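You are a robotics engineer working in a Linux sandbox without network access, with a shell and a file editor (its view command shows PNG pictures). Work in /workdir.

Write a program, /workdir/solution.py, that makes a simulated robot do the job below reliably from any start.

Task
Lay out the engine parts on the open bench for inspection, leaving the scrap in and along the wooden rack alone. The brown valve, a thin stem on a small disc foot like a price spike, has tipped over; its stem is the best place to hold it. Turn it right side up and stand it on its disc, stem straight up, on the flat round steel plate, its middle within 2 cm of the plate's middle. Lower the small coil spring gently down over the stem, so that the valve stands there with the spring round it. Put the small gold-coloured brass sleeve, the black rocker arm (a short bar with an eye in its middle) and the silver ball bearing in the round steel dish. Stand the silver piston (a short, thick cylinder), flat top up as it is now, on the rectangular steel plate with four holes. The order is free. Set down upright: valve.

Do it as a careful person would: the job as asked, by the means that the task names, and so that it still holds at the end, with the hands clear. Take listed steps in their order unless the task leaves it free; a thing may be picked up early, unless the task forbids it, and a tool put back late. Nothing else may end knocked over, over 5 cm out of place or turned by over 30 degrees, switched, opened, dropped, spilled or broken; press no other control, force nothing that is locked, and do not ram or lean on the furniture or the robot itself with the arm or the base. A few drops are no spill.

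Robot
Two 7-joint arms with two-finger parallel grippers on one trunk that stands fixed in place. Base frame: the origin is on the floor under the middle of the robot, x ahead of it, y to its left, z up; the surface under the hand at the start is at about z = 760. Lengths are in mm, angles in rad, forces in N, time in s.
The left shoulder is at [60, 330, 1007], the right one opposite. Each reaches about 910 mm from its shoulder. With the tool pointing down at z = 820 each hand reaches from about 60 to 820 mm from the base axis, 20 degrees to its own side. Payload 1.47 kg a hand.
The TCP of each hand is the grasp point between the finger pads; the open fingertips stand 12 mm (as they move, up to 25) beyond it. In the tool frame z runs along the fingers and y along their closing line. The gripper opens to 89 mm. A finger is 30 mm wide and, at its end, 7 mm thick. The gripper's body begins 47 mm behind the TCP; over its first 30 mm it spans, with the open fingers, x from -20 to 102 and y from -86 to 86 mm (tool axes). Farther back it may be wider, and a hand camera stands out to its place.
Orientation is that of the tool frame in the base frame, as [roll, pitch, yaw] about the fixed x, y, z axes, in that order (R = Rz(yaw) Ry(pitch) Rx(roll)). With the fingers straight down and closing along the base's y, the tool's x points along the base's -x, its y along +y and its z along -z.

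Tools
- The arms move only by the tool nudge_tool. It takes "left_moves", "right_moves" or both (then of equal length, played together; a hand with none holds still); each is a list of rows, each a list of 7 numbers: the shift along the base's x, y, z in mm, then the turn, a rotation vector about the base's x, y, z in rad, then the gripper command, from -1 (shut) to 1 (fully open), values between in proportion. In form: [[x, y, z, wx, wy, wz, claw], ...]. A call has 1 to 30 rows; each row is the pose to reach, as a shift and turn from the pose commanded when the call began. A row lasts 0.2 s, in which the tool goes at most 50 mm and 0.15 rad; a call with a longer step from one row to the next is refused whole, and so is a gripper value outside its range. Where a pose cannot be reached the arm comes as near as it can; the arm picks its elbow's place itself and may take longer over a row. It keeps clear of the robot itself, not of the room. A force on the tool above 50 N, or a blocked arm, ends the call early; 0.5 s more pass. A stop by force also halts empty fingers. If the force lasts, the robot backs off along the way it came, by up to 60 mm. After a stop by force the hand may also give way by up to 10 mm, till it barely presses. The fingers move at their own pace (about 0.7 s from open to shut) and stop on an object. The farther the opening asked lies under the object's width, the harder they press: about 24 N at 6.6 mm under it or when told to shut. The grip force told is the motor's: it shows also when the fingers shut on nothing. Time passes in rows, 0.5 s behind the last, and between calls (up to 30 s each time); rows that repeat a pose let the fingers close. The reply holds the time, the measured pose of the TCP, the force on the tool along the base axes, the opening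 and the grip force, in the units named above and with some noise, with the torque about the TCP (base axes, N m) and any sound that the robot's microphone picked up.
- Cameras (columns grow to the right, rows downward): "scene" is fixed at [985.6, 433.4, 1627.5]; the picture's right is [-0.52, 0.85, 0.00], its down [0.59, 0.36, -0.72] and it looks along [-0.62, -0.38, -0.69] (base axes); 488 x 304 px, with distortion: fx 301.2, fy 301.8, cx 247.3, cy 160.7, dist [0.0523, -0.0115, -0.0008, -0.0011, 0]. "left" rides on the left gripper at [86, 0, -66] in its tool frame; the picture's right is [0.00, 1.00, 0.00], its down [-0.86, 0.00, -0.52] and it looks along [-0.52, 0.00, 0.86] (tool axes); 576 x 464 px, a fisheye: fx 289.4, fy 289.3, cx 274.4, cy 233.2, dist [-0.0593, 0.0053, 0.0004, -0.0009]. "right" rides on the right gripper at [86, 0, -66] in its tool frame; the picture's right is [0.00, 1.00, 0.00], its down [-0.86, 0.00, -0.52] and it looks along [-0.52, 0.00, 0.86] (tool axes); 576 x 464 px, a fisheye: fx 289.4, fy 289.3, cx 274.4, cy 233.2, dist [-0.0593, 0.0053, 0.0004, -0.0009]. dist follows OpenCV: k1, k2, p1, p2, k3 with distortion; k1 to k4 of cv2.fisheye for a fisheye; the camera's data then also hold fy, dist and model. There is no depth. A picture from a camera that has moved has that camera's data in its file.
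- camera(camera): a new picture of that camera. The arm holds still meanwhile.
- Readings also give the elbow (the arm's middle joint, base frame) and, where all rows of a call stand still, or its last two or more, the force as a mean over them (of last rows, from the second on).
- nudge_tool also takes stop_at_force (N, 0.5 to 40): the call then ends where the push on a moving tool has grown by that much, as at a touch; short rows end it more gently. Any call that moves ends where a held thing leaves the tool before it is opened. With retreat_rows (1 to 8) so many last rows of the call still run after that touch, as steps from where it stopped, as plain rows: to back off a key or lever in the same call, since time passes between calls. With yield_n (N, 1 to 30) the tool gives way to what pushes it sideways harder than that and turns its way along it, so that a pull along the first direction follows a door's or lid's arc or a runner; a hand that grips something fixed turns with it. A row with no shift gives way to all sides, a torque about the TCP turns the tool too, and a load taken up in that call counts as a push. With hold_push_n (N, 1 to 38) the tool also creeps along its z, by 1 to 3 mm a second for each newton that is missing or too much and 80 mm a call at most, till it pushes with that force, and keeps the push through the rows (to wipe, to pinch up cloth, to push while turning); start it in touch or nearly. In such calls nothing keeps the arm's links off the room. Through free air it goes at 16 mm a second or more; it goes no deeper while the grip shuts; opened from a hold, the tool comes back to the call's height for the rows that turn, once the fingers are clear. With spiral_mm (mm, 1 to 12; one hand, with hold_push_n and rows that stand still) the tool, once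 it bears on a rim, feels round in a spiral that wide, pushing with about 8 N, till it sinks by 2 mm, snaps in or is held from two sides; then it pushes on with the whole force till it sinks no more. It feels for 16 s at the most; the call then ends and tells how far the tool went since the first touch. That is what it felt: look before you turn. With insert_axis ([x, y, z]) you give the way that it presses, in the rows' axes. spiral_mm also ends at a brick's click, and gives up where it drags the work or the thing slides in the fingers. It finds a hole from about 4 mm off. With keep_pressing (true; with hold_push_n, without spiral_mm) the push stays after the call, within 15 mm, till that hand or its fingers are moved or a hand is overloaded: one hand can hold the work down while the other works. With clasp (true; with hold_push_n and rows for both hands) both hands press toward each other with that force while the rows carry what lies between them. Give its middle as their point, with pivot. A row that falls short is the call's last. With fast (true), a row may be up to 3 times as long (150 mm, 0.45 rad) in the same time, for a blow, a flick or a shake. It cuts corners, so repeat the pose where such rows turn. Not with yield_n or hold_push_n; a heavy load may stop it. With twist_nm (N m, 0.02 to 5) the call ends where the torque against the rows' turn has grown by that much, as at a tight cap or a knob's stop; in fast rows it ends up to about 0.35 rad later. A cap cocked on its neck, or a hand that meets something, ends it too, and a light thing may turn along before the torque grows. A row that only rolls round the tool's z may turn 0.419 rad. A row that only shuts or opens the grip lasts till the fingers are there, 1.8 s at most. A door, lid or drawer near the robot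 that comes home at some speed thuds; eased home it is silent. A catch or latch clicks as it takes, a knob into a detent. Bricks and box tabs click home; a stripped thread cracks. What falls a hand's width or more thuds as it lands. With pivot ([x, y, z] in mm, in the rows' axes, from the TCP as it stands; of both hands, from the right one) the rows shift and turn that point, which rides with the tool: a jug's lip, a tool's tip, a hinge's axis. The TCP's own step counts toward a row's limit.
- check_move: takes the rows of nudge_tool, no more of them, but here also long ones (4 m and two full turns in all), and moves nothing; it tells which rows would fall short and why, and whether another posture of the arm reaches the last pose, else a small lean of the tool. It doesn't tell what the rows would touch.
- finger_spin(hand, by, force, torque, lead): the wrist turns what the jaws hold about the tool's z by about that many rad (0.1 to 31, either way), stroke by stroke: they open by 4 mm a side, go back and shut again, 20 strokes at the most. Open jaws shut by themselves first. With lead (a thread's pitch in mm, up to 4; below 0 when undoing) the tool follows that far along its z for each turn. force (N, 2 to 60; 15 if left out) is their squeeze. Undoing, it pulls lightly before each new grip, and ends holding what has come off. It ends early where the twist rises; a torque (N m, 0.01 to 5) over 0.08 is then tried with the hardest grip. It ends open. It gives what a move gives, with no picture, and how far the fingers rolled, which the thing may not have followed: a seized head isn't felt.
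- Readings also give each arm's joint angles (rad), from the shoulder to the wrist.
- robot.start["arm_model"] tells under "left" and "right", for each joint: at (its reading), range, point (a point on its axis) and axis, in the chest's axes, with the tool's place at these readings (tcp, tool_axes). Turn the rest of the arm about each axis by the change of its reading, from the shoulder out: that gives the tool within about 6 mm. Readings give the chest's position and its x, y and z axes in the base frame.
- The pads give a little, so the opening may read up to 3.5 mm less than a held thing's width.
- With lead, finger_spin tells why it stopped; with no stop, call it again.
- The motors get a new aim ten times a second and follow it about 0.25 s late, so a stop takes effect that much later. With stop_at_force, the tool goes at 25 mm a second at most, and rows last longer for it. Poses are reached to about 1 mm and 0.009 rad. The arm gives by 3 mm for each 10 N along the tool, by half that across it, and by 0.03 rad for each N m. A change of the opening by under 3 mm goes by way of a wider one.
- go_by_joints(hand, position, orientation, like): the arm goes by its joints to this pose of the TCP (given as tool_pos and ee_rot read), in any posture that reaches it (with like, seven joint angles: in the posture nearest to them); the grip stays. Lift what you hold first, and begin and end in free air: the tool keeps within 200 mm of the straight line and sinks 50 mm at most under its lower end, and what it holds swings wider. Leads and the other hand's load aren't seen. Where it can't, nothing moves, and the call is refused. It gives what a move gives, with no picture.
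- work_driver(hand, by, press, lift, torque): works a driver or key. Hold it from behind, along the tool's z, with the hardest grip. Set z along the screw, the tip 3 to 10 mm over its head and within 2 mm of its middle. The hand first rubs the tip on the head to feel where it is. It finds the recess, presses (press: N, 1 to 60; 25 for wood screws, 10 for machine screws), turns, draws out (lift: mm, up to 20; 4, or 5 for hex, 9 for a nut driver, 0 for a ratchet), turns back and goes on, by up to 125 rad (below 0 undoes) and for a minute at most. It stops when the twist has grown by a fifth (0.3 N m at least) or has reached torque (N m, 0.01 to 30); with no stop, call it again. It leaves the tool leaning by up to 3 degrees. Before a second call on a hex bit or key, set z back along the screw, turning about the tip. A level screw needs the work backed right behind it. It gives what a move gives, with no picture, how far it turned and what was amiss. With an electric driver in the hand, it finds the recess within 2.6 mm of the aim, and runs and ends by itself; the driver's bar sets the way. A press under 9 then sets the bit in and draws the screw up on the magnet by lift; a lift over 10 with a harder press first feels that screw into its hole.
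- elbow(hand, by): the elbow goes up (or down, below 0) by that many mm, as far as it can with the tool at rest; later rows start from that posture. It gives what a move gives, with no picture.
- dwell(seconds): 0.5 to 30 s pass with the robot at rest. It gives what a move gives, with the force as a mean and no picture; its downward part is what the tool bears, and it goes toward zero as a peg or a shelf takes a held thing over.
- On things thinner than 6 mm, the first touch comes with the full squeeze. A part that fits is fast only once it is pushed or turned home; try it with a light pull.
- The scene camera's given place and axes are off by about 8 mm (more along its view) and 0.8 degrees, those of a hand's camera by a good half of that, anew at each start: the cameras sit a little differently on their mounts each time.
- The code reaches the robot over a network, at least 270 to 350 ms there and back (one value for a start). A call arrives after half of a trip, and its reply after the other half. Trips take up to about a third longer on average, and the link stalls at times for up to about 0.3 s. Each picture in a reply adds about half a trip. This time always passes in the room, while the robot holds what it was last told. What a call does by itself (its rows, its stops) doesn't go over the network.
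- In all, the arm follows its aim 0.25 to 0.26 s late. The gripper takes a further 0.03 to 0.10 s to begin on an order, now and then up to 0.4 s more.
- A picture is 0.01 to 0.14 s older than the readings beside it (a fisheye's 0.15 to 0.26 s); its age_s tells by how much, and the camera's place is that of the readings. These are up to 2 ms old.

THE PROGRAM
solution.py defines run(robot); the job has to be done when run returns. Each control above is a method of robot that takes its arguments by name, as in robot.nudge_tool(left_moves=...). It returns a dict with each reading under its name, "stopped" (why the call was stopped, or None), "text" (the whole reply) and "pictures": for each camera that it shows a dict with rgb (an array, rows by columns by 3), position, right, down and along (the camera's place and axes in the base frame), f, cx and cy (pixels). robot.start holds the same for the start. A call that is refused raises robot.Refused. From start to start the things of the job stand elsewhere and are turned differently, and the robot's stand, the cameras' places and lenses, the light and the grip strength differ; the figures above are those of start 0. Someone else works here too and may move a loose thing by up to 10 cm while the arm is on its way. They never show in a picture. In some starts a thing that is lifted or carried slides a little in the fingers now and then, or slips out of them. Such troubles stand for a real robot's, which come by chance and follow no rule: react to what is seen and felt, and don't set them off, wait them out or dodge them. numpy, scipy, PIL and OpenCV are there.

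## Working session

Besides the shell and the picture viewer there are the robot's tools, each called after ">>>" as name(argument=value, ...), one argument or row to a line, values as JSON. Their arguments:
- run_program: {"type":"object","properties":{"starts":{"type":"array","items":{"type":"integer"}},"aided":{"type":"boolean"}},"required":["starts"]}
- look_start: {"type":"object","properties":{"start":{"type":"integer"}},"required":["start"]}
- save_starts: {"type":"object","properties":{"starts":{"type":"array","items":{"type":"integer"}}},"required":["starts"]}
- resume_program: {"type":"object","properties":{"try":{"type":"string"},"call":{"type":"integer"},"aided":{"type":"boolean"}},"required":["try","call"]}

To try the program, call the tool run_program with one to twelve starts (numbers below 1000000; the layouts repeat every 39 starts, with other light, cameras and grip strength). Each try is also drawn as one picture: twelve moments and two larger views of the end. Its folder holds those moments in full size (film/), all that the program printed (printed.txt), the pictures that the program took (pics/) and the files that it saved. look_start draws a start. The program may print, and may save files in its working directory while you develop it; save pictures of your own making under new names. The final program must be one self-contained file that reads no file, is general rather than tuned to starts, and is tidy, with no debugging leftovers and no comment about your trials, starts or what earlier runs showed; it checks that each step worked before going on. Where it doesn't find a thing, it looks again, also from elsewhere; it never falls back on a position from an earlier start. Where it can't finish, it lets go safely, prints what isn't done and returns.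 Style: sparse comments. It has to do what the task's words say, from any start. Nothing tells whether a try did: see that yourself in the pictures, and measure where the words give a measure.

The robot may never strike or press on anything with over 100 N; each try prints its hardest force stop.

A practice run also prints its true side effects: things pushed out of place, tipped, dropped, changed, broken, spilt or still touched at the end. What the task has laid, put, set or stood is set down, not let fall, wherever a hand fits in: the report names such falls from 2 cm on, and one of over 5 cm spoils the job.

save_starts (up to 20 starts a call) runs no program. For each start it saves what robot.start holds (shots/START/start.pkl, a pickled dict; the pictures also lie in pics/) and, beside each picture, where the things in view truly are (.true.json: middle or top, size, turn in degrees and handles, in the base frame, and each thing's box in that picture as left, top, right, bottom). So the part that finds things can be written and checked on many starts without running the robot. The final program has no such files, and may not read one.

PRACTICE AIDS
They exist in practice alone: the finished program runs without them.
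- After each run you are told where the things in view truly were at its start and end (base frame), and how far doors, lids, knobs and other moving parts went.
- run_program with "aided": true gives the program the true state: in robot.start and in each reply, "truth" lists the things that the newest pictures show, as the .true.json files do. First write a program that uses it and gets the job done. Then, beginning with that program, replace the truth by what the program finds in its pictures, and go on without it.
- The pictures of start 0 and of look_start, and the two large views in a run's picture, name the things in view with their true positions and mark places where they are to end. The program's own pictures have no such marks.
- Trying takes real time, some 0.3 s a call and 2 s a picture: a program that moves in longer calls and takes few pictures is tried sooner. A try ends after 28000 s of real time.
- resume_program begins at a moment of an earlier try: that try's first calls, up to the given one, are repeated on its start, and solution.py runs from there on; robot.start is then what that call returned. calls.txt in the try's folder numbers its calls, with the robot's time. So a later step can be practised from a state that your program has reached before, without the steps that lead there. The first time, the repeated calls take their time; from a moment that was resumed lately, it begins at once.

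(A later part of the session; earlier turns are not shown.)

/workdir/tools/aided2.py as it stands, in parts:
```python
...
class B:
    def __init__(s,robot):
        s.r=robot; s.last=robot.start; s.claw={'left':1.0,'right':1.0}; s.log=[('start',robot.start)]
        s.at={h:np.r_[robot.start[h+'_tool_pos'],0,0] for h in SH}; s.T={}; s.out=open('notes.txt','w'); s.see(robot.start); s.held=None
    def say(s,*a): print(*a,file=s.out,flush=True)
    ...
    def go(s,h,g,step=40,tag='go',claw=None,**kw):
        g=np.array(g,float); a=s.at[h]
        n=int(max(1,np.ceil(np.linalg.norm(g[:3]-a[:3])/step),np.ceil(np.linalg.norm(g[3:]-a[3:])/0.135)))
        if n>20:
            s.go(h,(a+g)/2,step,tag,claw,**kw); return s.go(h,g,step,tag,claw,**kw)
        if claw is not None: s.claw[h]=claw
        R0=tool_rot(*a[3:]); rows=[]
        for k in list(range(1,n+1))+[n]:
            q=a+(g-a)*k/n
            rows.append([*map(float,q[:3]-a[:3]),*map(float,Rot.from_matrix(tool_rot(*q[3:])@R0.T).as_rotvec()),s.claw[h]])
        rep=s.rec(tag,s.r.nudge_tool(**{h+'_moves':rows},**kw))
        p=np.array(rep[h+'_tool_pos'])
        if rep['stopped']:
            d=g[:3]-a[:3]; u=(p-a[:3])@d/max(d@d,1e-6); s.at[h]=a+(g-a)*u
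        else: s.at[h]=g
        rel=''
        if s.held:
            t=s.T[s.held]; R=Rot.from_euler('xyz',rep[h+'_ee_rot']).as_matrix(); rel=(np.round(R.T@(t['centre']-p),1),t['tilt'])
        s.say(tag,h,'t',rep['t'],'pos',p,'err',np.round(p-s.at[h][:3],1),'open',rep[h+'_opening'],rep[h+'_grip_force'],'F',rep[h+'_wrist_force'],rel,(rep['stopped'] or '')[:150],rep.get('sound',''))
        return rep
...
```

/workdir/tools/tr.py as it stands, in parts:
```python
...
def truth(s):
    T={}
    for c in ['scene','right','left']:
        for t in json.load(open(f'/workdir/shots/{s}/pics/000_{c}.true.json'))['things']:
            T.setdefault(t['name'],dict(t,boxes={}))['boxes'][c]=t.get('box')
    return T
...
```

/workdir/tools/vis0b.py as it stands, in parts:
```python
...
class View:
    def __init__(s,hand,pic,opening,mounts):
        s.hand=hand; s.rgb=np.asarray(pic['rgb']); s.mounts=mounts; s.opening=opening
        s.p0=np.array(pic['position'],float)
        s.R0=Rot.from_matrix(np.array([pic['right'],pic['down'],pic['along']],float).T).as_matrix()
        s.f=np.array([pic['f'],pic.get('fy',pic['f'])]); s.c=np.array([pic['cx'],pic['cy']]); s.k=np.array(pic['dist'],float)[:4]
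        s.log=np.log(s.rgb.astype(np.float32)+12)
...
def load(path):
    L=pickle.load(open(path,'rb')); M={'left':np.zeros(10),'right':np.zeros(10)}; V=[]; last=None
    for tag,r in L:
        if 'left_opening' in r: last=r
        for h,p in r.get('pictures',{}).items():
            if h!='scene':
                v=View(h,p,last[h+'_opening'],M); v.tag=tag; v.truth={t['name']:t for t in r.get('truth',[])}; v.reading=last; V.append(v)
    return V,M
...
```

View /workdir/view/s.png

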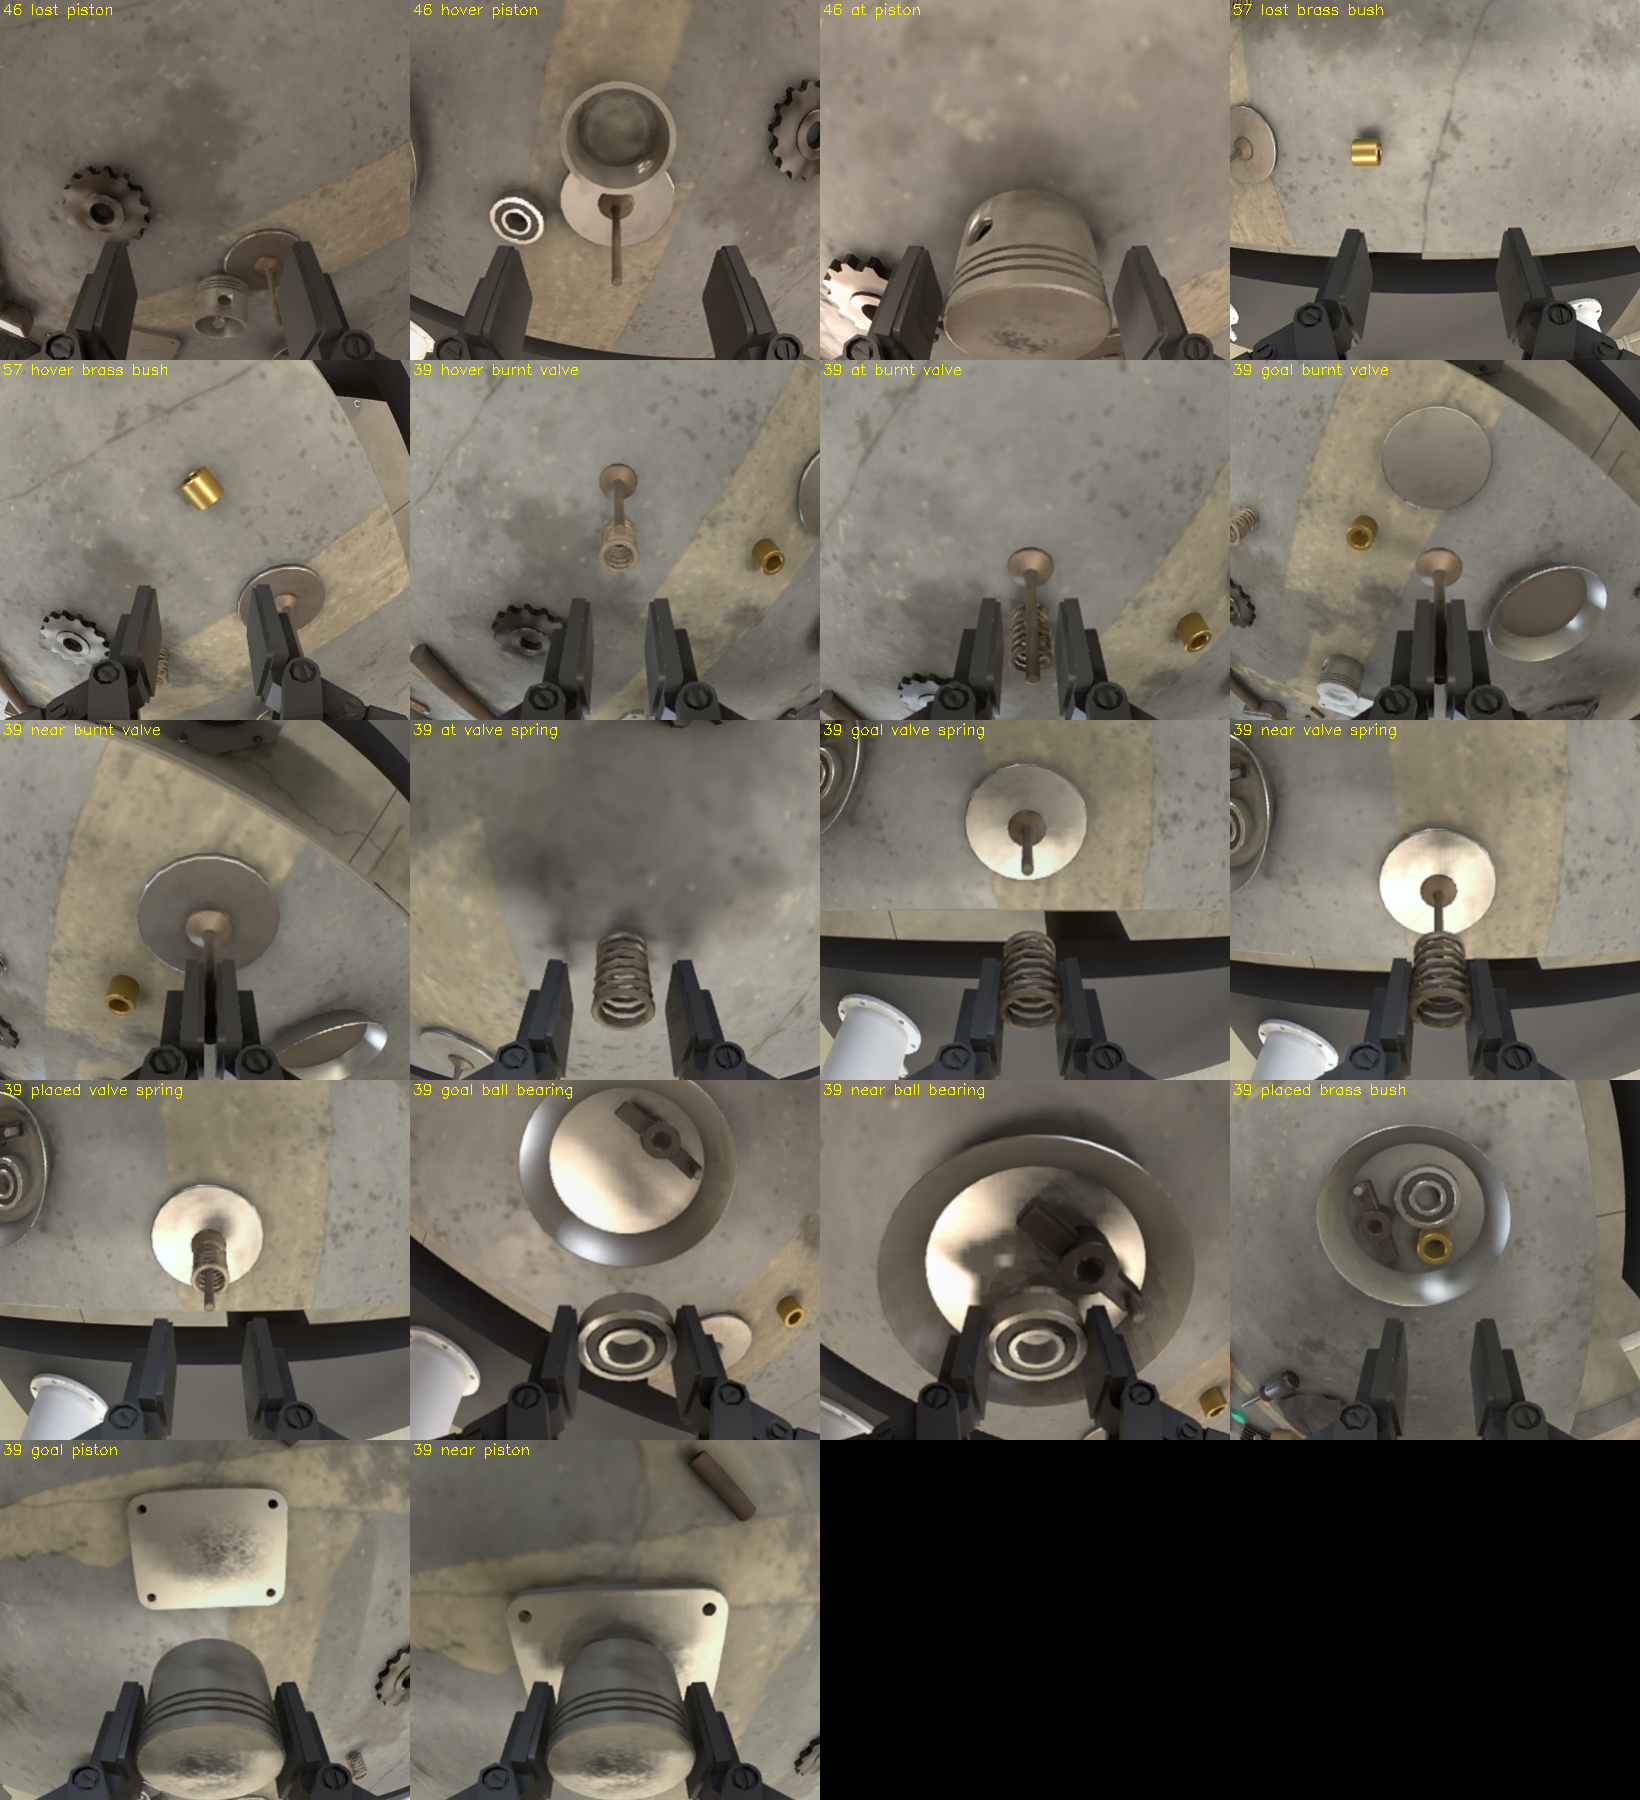

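```bash
mkdir -p /workdir/src && cd /workdir && cat > src/a_camera.py <<'EOF'
"""Lay out the engine parts: find them with the hand cameras, then move and check them one by one."""
import cv2
import numpy as np
from scipy.optimize import least_squares
from scipy.spatial.transform import Rotation

BENCH = 760.0
AREA = (220.0, 900.0, -540.0, 600.0)
UP = np.array([0.0, 0.0, 1.0])


def unit(v):
    return v / (np.linalg.norm(v, axis=-1, keepdims=True) + 1e-9)


def wrap(angle, period=2 * np.pi):
    return (angle + period / 2) % period - period / 2


def rotation(pose):
    """Poses are [x, y, z, yaw, tilt, roll]."""
    return Rotation.from_euler("ZYX", np.asarray(pose)[..., 3:]).as_matrix()


def tool_rotation(pose):
    """Yaw 0 has the camera toward the robot; a positive tilt raises the camera."""
    return rotation(pose) * [-1.0, 1.0, -1.0]


def tip_depth(opening):
    return float(np.interp(opening, [0, 18, 31, 45, 58, 71, 89], [24.6, 25.3, 25.0, 23.7, 21.7, 18.7, 12.2]))


def finger_boxes(opening):
    """Fingers and their links as (low, high) corners in the tool frame."""
    w, tip = opening / 2, tip_depth(opening)
    right = [((-15, w, tip - 22), (15, w + 7.5, tip)),
             ((-15, w, tip - 50), (15, w + 12, tip - 18)),
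             ((-15, w + 5, -47), (15, w + 34, tip - 46))]
    left = [((a[0], -b[1], a[2]), (b[0], -a[1], b[2])) for a, b in right]
    return np.array(right + left, float)


def grid(area, step):
    x, y = np.arange(area[0], area[1], step), np.arange(area[2], area[3], step)
    return np.stack(np.meshgrid(x, y, indexing="ij"), -1).astype(np.float32)


def blur(image, sigma):
    return cv2.GaussianBlur(image, (0, 0), sigma)


def edge_field(log, floor=None, valid=None):
    """Doubled-angle edge directions, saturating at a few times the grain of the bench."""
    grey = blur(log.mean(2), 0.6)
    colour = blur(np.dstack([log[..., 0] - log[..., 1], 0.5 * (log[..., 1] - log[..., 2])]), 1.0)
    layers = np.dstack([grey, 2.5 * colour])
    gx, gy = cv2.Scharr(layers, -1, 1, 0) / 32, cv2.Scharr(layers, -1, 0, 1) / 32
    energy = (gx * gx + gy * gy).sum(2) + 1e-12
    size = np.sqrt(energy)
    floor = 3 * np.median(size[valid])
    return np.dstack([(gx * gx - gy * gy).sum(2), 2 * (gx * gy).sum(2)]) * (size / (size + floor) / energy)[..., None]


class View:
    """A hand camera's picture, with the hand's state when it was taken."""

    def __init__(self, hand, picture, tool, axes, opening, load=None):
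        self.hand, self.tool, self.axes, self.opening, self.load = hand, tool, axes, opening, load
        self.given_place = np.array(picture["position"], float)
        given = np.array([picture["right"], picture["down"], picture["along"]], float).T
        self.given_axes = Rotation.from_matrix(given).as_matrix()
        self.f = np.array([picture["f"], picture.get("fy", picture["f"])], float)
        self.c = np.array([picture["cx"], picture["cy"]], float)
        self.k = np.array(picture["dist"], float)[:4]
        self.log = np.log(np.asarray(picture["rgb"], np.float32) + 12)
        self.place, self.R = self.given_place, self.given_axes
        rows, cols = np.mgrid[:self.log.shape[0], :self.log.shape[1]]
        self.lit = (np.hypot(cols - self.c[0], rows - self.c[1]) < 0.95 * self.f[0]) & (rows < 385)
        self.valid = self.lit & (rows < 245)

    def corrected(self, mount):
        return self.given_place + self.given_axes @ mount[:3], self.given_axes @ Rotation.from_rotvec(mount[3:]).as_matrix()

    def project(self, points):
        q = (points - self.place.astype(points.dtype)) @ self.R.astype(points.dtype)
        r = np.hypot(q[..., 0], q[..., 1]) + 1e-6
        angle = np.arctan2(r, q[..., 2])
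        a, k = angle * angle, self.k.tolist()
        scale = angle * (1 + a * (k[0] + a * (k[1] + a * (k[2] + a * k[3])))) / r
        return (q[..., :2] * scale[..., None] * self.f + self.c).astype(np.float32)

    def rays(self, pixels):
        x = (pixels - self.c) / self.f
        bent = np.linalg.norm(x, axis=-1) + 1e-9
        angle, k = bent, self.k
        for _ in range(6):
            a = angle * angle
            angle = bent / (1 + a * (k[0] + a * (k[1] + a * (k[2] + a * k[3]))))
        return np.concatenate([x * (np.sin(angle) / bent)[..., None], np.cos(angle)[..., None]], -1)

    def from_above(self, image, cells, z):
        points = np.dstack([cells, np.full(cells.shape[:2], z, np.float32)])
        return cv2.remap(image, self.project(points), None, cv2.INTER_LINEAR)

    def depth_to(self, boxes):
        """Per pixel, the distance to the nearest of these boxes of the tool frame."""
        height, width = self.lit.shape
        rays = self.rays(grid((0.5, width, 0.5, height), 2).transpose(1, 0, 2)) @ (self.R.T @ self.axes)
        eye = (self.place - self.tool) @ self.axes
        depth = np.full(rays.shape[:2], 1e4)
        for low, high in boxes:
            a, b = (low - eye) / (rays + 1e-9), (high - eye) / (rays + 1e-9)
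            enter, leave = np.minimum(a, b).max(-1), np.maximum(a, b).min(-1)
            depth = np.where((enter < leave) & (enter > 0), np.minimum(depth, enter), depth)
        depth = cv2.resize(depth.astype(np.float32), (width, height), interpolation=cv2.INTER_NEAREST)
        return cv2.erode(depth, np.ones((7, 7))) * self.lit
EOF
cat > tools/dev.py <<'EOF'
import sys, pickle, glob, time, os
import numpy as np, cv2
def source(parts=None):
    fs=sorted(glob.glob('/workdir/src/[a-z]_*.py'))
    if parts: fs=[f for f in fs if os.path.basename(f)[0] in parts]
    return '\n\n'.join(open(f).read() for f in fs)
def module(parts=None):
    import types
    m=types.ModuleType('sol'); src=source(parts); open('/tmp/sol_%d.py'%os.getpid(),'w').write(src)
    exec(compile(src,'/tmp/sol_%d.py'%os.getpid(),'exec'),m.__dict__); return m
def load(S,path,tags=None):
    L=pickle.load(open(path,'rb')); V=[]; last=None; T={}
    for tag,r in L:
        if 'left_opening' in r: last=r
        for t in r.get('truth',[]): T[t['name']]=t
        for h,p in r.get('pictures',{}).items():
            if h!='scene' and tag!='start' and (tags is None or tags(tag)):
                v=S.View(h,p,np.array(last[h+'_tool_pos'],float),S.Rotation.from_euler('xyz',last[h+'_ee_rot']).as_matrix(),last[h+'_opening'])
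                v.tag=tag; v.truth=dict(T); v.seen={t['name'] for t in r.get('truth',[])}; v.rgb=np.asarray(p['rgb']); V.append(v)
    return V
def sheet(T,cols,path='/workdir/view/s.png'):
    T=list(T)
    while len(T)%cols: T.append(T[0]*0)
    cv2.imwrite(path,np.vstack([np.hstack(T[i:i+cols]) for i in range(0,len(T),cols)])[:,:,::-1])
def label(im,t): cv2.putText(im,t,(2,12),0,0.42,(255,255,0),1); return im
EOF
cat > src/b_calibrate.py <<'EOF'
def bench_matches(views, reach):
    """Pixel pairs at which two views show the same patch of the bench."""
    step, half = 1.5, 16
    cells = grid(AREA, step)
    maps = []
    for view in views:
        grey, valid = view.from_above(np.dstack([view.log.mean(2), view.valid.astype(np.float32)]), cells, BENCH).transpose(2, 0, 1)
        steep = np.linalg.norm(cells - view.place[:2], axis=-1) < 1.3 * (view.place[2] - BENCH)
        usable = cv2.erode(((valid > 0.99) & steep).astype(np.uint8), np.ones((37, 37)))
        maps.append((np.tanh((blur(grey, 0.8) - blur(grey, 5)) / 0.04), usable))
    pairs, wide = [], half + reach
    for i in range(wide, cells.shape[0] - wide, 22):
        for j in range(wide, cells.shape[1] - wide, 22):
            point = np.r_[cells[i, j], BENCH]
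            seen = sorted((n for n in range(len(views)) if maps[n][1][i, j]), key=lambda n: np.linalg.norm(views[n].place - point))
            for n in seen[1:]:
                patch = maps[seen[0]][0][i - half:i + half + 1, j - half:j + half + 1]
                fit = cv2.matchTemplate(maps[n][0][i - wide:i + wide + 1, j - wide:j + wide + 1], patch, cv2.TM_CCOEFF_NORMED)
                u, v = np.unravel_index(fit.argmax(), fit.shape)
                if fit[u, v] < 0.5 or min(u, v) == 0 or max(u, v) == 2 * reach:
                    continue
                before, after = np.array([fit[u - 1, v], fit[u, v - 1]]), np.array([fit[u + 1, v], fit[u, v + 1]])
                bend = before + after - 2 * fit[u, v]
                if bend.max() < -0.04:
                    shift = (np.array([u, v]) - reach + (before - after) / (2 * bend)) * step
                    pairs.append((seen[0], n, views[seen[0]].rays(views[seen[0]].project(point)),
                                  views[n].rays(views[n].project(point + np.r_[shift, 0]))))
    return [np.array(column) for column in zip(*pairs)]


def calibrate(views):
    """How each camera sits on its mount: a shift and a turn that make the bench agree between views."""
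    spread = np.tile([6, 6, 6, 0.015, 0.015, 0.015], 2)
    x = np.zeros(12)

    def mounts(x):
        return {"left": x[:6], "right": x[6:]}

    def misfit(x, first, second, first_rays, second_rays):
        places, axes = map(np.array, zip(*(view.corrected(mounts(x)[view.hand]) for view in views)))

        def hit(index, rays):
            way = np.einsum("nij,nj->ni", axes[index], rays)
            return places[index, :2] + way[:, :2] * ((BENCH - places[index, 2]) / way[:, 2])[:, None]

        return np.r_[(hit(first, first_rays) - hit(second, second_rays)).ravel(), 0.3 * x / spread]

    for reach in (14, 3):
        matches = bench_matches(views, reach)
        for scale in (3, 0.5) if matches else ():
            x = least_squares(misfit, x, args=matches, loss="cauchy", f_scale=scale, x_scale=spread).x
        for view in views:
            view.place, view.R = view.corrected(mounts(x)[view.hand])
    return mounts(x)
EOF
cat > tools/cal.py <<'EOF'
import sys; sys.path.insert(0,'/workdir/tools')
from dev import *
S=module('ab'); C={}
for f in sorted(glob.glob('runs/00[57]_*/log.pkl')):
    V=load(S,f,lambda t:t=='survey'); t=time.time(); C[f]=S.calibrate(V)
    print(f,len(V),'%.1f'%(time.time()-t),*[np.round(m*[1,1,1,1e3,1e3,1e3],1) for m in C[f].values()])
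pickle.dump(C,open('mounts2.pkl','wb'))
EOF
python3 tools/cal.py
cat > tools/t7.py <<'EOF'
import sys; sys.path.insert(0,'/workdir/tools')
from dev import *
S=module('ab'); C=pickle.load(open('mounts2.pkl','rb')); T=[]
for s in (39,53):
    f=f'runs/007_start{s}/log.pkl'
    V=load(S,f,lambda t:t in('survey','hover piston','at valve spring','near burnt valve','goal ball bearing'))
    for v in V[10:]:
        v.place,v.R=v.corrected(C[f][v.hand]); d=v.depth_to(S.finger_boxes(v.opening))
        im=v.rgb.copy(); m=(d<9000).astype(np.uint8); im[cv2.morphologyEx(m,cv2.MORPH_GRADIENT,np.ones((2,2)))>0]=(255,0,0); T.append(label(im[200:].copy(),v.tag))
sheet(T[:12],3)
EOF
python3 tools/t7.py
```

```text
runs/005_start0/log.pkl 12 3.1 [ 3.9 -1.6 -2.7  4.7 -1.2  7.5] [ 4.   5.5  9.6 11.4 -9.1 -2. ]
runs/005_start1/log.pkl 12 3.3 [ 0.5 -0.3 -5.4  2.2 -1.5  7.2] [-1.3  1.1 -5.5 -0.3 -3.6  8.3]
runs/005_start13/log.pkl 12 3.3 [ 0.3  4.4 -7.9 -0.1 -3.9 -3.5] [-3.8  5.3  3.8 -0.8  4.6  5.8]
runs/005_start16/log.pkl 12 3.0 [-1.3 -2.6  4.1  0.5 -3.2  2.7] [-1.7 -0.1  0.1  5.5 -4.1  4.3]
runs/005_start18/log.pkl 12 3.1 [ 2.5  1.5 -2.  -4.5  5.5  0.2] [ 1.4 -2.9  2.2 -4.6 -7.  -2.9]
runs/005_start23/log.pkl 12 3.5 [-2.2  0.3 -1.2  5.2 -1.  -0.8] [ 7.  -1.3 -0.6  1.5  1.2  3. ]
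runs/005_start27/log.pkl 12 3.3 [-0.9 -0.1  0.4 -0.4  1.3  0.5] [-2.4 -1.1 -0.3 -0.1  4.7  4.1]
runs/005_start29/log.pkl 12 2.6 [ 1.4  0.8  0.  -5.6  0.5  0.6] [-7.   3.5  1.2 -5.4 -0.7  6.8]
runs/005_start33/log.pkl 12 2.5 [ 6.1  0.6  5.4  4.6 -3.2  4.6] [ 1.6 -0.3  3.8  5.3  8.7  5.7]
runs/005_start35/log.pkl 12 3.2 [ 0.8  1.7  5.4 -5.5  1.  -5.4] [ 4.3  0.3  7.6 -0.9  6.8 -1.8]
runs/005_start6/log.pkl 12 3.5 [ 2.2 -4.   1.  10.  -1.3 -0.2] [ 2.6 -0.2  5.7 -0.  -9.4 10.8]
runs/005_start7/log.pkl 12 3.5 [ 3.2  0.9  0.9 -5.8 -3.2 -6. ] [  3.3  -2.7  -0.4   2.8 -14.8   0.7]
runs/007_start39/log.pkl 12 3.5 [-0.5 -1.7  4.4  3.6 -6.6 -3.6] [-3.1  3.9 -1.   3.4 -8.8  1.4]
runs/007_start40/log.pkl 12 3.7 [-0.6 -3.2 -5.5  2.2  0.9 -4.6] [ 6.9  2.  -4.5 -2.8  3.6  1.7]
runs/007_start46/log.pkl 12 3.5 [-0.8  0.3 13.7  1.  -2.  -1.8] [-0.  -2.2 -7.5  6.7  2.8 -5.8]
runs/007_start50/log.pkl 12 3.5 [ 0.5  4.  11.7  0.3 -1.4  7.8] [-2.5 -2.5  2.2 -0.7  2.3  4.5]
runs/007_start53/log.pkl 12 3.3 [-6.   1.6  1.7 -0.  -8.8  9.4] [1.7 0.1 7.2 3.5 0.5 2.7]
runs/007_start54/log.pkl 12 2.8 [ 3.4 -0.4  0.8 -5.1  2.8 -2. ] [-0.7  2.2  1.6 -3.6 -2.3 -6. ]
runs/007_start56/log.pkl 12 3.5 [ 2.9  2.2  3.7  2.4  6.3 -0.6] [-2.2  0.1  4.  -5.6 -8.2 -7. ]
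runs/007_start57/log.pkl 12 3.5 [ 1.   2.5 -4.8 -1.8  2.9  8.5] [ 3.7  3.9 -6.6  1.  -0.1 -0.4]
runs/007_start59/log.pkl 12 3.4 [-0.6 -5.3  1.3  7.8  1.6 -5.3] [-0.2  0.8  3.6  1.2  1.8  0.2]
runs/007_start60/log.pkl 12 3.5 [-0.6  4.5  0.2  1.5 10.3  8. ] [ 1.3 -1.9 -4.8 -0.3  3.4  9.7]
runs/007_start61/log.pkl 12 3.4 [-4.6 -1.4 -3.3 -6.4  3.6  3. ] [ 1.6  0.6  8.1 -4.4  0.6  2.6]
runs/007_start63/log.pkl 12 3.5 [ 0.8  0.5  7.  -0.7 -2.  -7.8] [ -0.3   1.6 -11.7  -7.9   3.3 -12.7]
```

View /workdir/view/s.png

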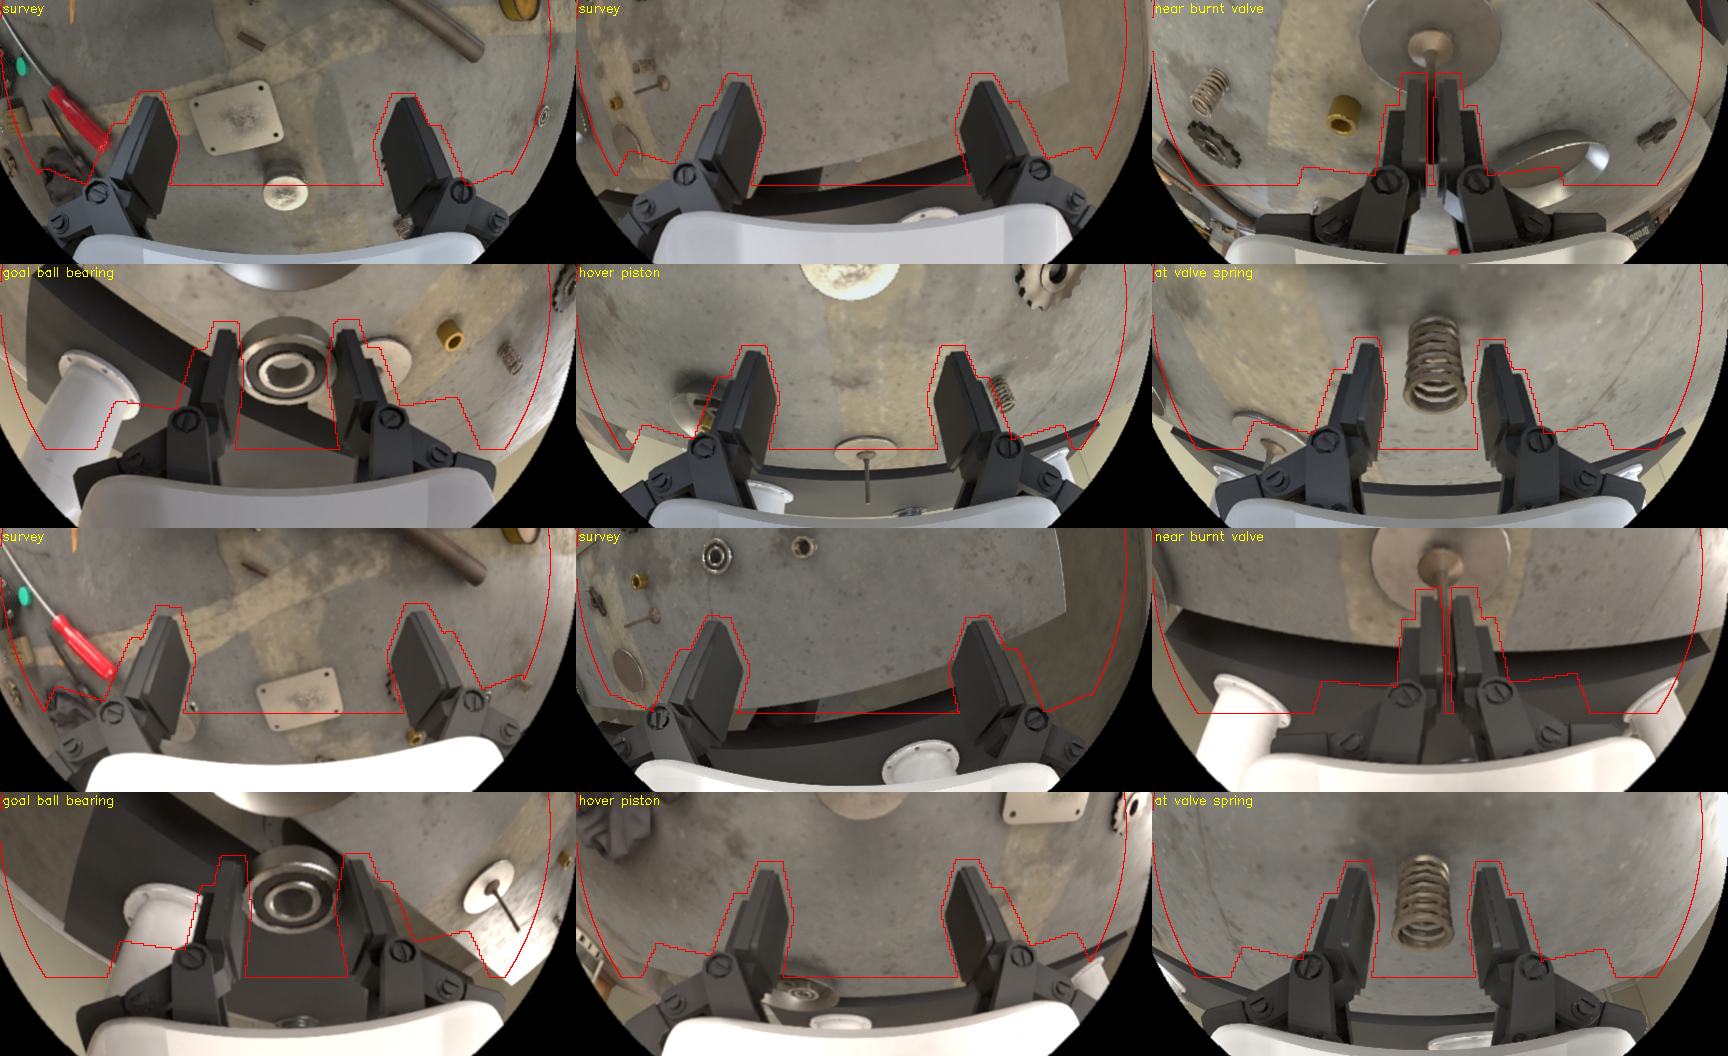

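```bash
cd /workdir && python3 - <<'EOF'
s=open('src/a_camera.py').read()
s=s.replace("def edge_field(log, floor=None, valid=None):","def edge_field(log, valid):")
s+='''
    def prepare(self, mount):
        """Apply the mount and work out the edge and colour layers."""
        self.place, self.R = self.corrected(mount)
        self.fingers = self.depth_to(finger_boxes(self.opening))
        self.blocked = self.fingers if self.load is None else np.minimum(self.fingers, self.depth_to([self.load]))
        self.valid = self.blocked > 9e3
        red, green, blue = blur(self.log, 0.8).transpose(2, 0, 1)
        tones = np.dstack([-(red + green + blue) / 3, red - green, green - blue])
        inside = cv2.resize(self.valid.astype(np.float32), None, fx=0.125, fy=0.125, interpolation=cv2.INTER_AREA)
        small = cv2.resize(tones * self.valid[..., None], None, fx=0.125, fy=0.125, interpolation=cv2.INTER_AREA)
        around = cv2.resize(blur(small, 7) / (blur(inside, 7)[..., None] + 1e-6), self.valid.shape[::-1])
        self.tones = np.tanh((tones - around) / np.float32([0.6, 0.15, 0.6]))
        sharp = edge_field(self.log, self.valid)
        self.edges = [blur(sharp, 0.6), blur(sharp, 2.0)]
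'''
open('src/a_camera.py','w').write(s)
s=open('src/b_calibrate.py').read().replace("[6, 6, 6, 0.015","[6, 6, 9, 0.015"); open('src/b_calibrate.py','w').write(s)
EOF
cat > tools/t8.py <<'EOF'
import sys; sys.path.insert(0,'/workdir/tools')
from dev import *
S=module('ab'); C=pickle.load(open('mounts2.pkl','rb'))
N={'ball bearing':(26,20),'valve spring':(16,42),'burnt valve':(16,14),'brass bush':(16,26),'thrust plate':(44,12),'piston':(30,50),'steel parts dish':(66,32)}
acc={n:[0,0] for n in N}
a=np.linspace(0,2*np.pi,72,endpoint=False); U=np.c_[np.cos(a),np.sin(a),0*a]; Tn=np.c_[-np.sin(a),np.cos(a),0*a]
for f in C:
    V=load(S,f,lambda t:t in N or t.split(' ',1)[0] in('hover','at','goal') or t=='survey')
    for v in V:
        done=False
        for n,(R,H) in N.items():
            t=v.truth.get(n)
            if not t or t['tilt']>1 or n not in v.seen: continue
            if v.tag!='survey' and n not in v.tag and n not in('thrust plate','steel parts dish'): continue
            if v.tag.startswith('goal') and n in v.tag: continue
            c=np.r_[t['centre'][:2],t['foot_top_z'][0]]; d=v.place-c
            if np.linalg.norm(d)>330 or not 0.3<np.hypot(*d[:2])/d[2]<1.3: continue
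            if not done: v.prepare(C[f][v.hand]); done=True
            r=np.arange(max(R-26,1),R,0.25); h=np.arange(-4,H,0.25)
            P=c+r[None,:,None,None]*U+h[:,None,None,None]*S.UP
            uv=v.project(P); t2=S.unit(v.project(P+Tn)-uv); sh=uv.shape[:3]
            uv=uv.reshape(sh[0],-1,2); e=cv2.remap(v.edges[0],uv,None,1).reshape(*sh,2); ok=cv2.remap(v.valid.astype(np.float32),uv,None,1).reshape(sh)
            e=-(e[...,0]*(t2[...,0]**2-t2[...,1]**2)+e[...,1]*2*t2[...,0]*t2[...,1])
            acc[n][0]=acc[n][0]+(e*ok).sum(-1); acc[n][1]=acc[n][1]+ok.sum(-1)
T=[]
for n,(R,H) in N.items():
    E=acc[n][0]/acc[n][1]; r=np.arange(max(R-26,1),R,0.25); h=np.arange(-4,H,0.25)
    pk=(cv2.dilate(E,np.ones((7,5)))==E)&(E>0.3*E.max())
    print(n,[(float(r[j]),float(h[i]),round(float(E[i,j]),2)) for i,j in zip(*np.nonzero(pk))])
    im=np.zeros((216,104,3),np.uint8); g=cv2.applyColorMap(np.clip(E/E.max()*255,0,255).astype(np.uint8),cv2.COLORMAP_INFERNO)[::-1,:,::-1]; im[-g.shape[0]:,:g.shape[1]]=g
    T.append(label(cv2.resize(im,None,fx=2.2,fy=2.2),n))
sheet(T,7)
EOF
time python3 tools/t8.py
```

```text
ball bearing [(8.25, 12.0, 0.72), (16.75, 12.25, 0.7), (20.5, 12.25, 0.63), (11.25, 12.5, 0.69), (14.0, 17.75, 0.5)]
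valve spring [(11.5, 1.25, 0.31), (12.0, 8.5, 0.22), (5.0, 23.0, 0.18), (15.75, 23.75, 0.17), (9.75, 36.75, 0.56)]
burnt valve [(12.25, 1.75, 0.53), (3.25, 6.75, 0.34)]
brass bush [(11.25, 3.0, 0.46), (5.75, 7.25, 0.23), (3.25, 11.5, 0.33), (7.0, 20.5, 0.73), (10.75, 20.5, 0.7)]
thrust plate [(39.0, 5.0, 0.54)]
piston [(25.75, -0.5, 0.15), (26.25, 1.75, 0.15), (22.25, 27.5, 0.19), (26.5, 32.25, 0.21), (23.25, 32.75, 0.23), (26.25, 34.0, 0.22), (25.75, 45.5, 0.46)]
steel parts dish [(48.75, 1.5, 0.52), (61.5, 25.5, 0.57)]
real	2m38.482s
user	2m31.932s
sys	0m10.955s
```

View /workdir/view/s.png

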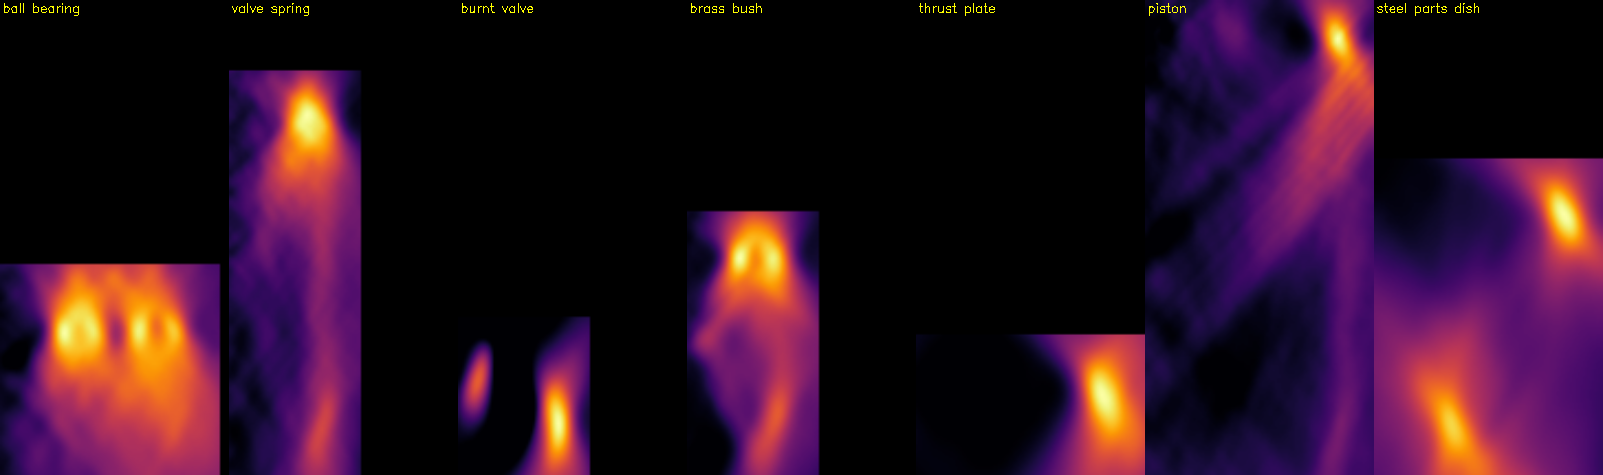

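```bash
cd /workdir && cat > tools/t9.py <<'EOF'
import sys; sys.path.insert(0,'/workdir/tools')
from dev import *
S=module('ab'); C=pickle.load(open('mounts2.pkl','rb')); T=[]
for s in (39,40,50,54):
  f=f'runs/007_start{s}/log.pkl'
  for v in load(S,f,lambda t:t in('at piston','at valve spring','at rocker arm','at burnt valve')):
    v.prepare(C[f][v.hand]); n=v.tag[3:]; t=v.truth[n]; c=np.r_[t['centre'][:2],t['foot_top_z'][0]]
    d=v.place-c; a0=np.arctan2(d[1],d[0]); h=np.arange(50,-4,-0.2)
    if n in('piston','valve spring'):
        r=26 if n=='piston' else 10.5; a=a0+np.linspace(-1,1,130)
        P=c+r*np.c_[np.cos(a),np.sin(a),0*a][None]+h[:,None,None]*S.UP
    elif n=='burnt valve':
        u=np.linspace(-13,13,130); P=c+u[None,:,None]*np.r_[-np.sin(a0),np.cos(a0),0]+h[:,None,None]*S.UP
    else:
        y=np.radians(t['yaw']); u=np.linspace(-16.25,16.25,130); w=np.linspace(-33.75,33.75,270)
        P=c+u[None,:,None]*np.r_[-np.sin(y),np.cos(y),0]+w[:,None,None]*np.r_[np.cos(y),np.sin(y),0]+12*S.UP
    im=cv2.remap(v.rgb,v.project(P),None,1); im=np.clip(im*(120/im.mean()),0,255).astype(np.uint8)
    if n!='rocker arm':
        for k in range(0,50,5): cv2.line(im,(0,int((50-k)*5)),(8 if k%10 else 16,int((50-k)*5)),(255,0,0))
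    T.append(cv2.resize(im,None,fx=1.6,fy=1.6))
sheet(T,8)
EOF
python3 tools/t9.py
```

```text
(no output)
```

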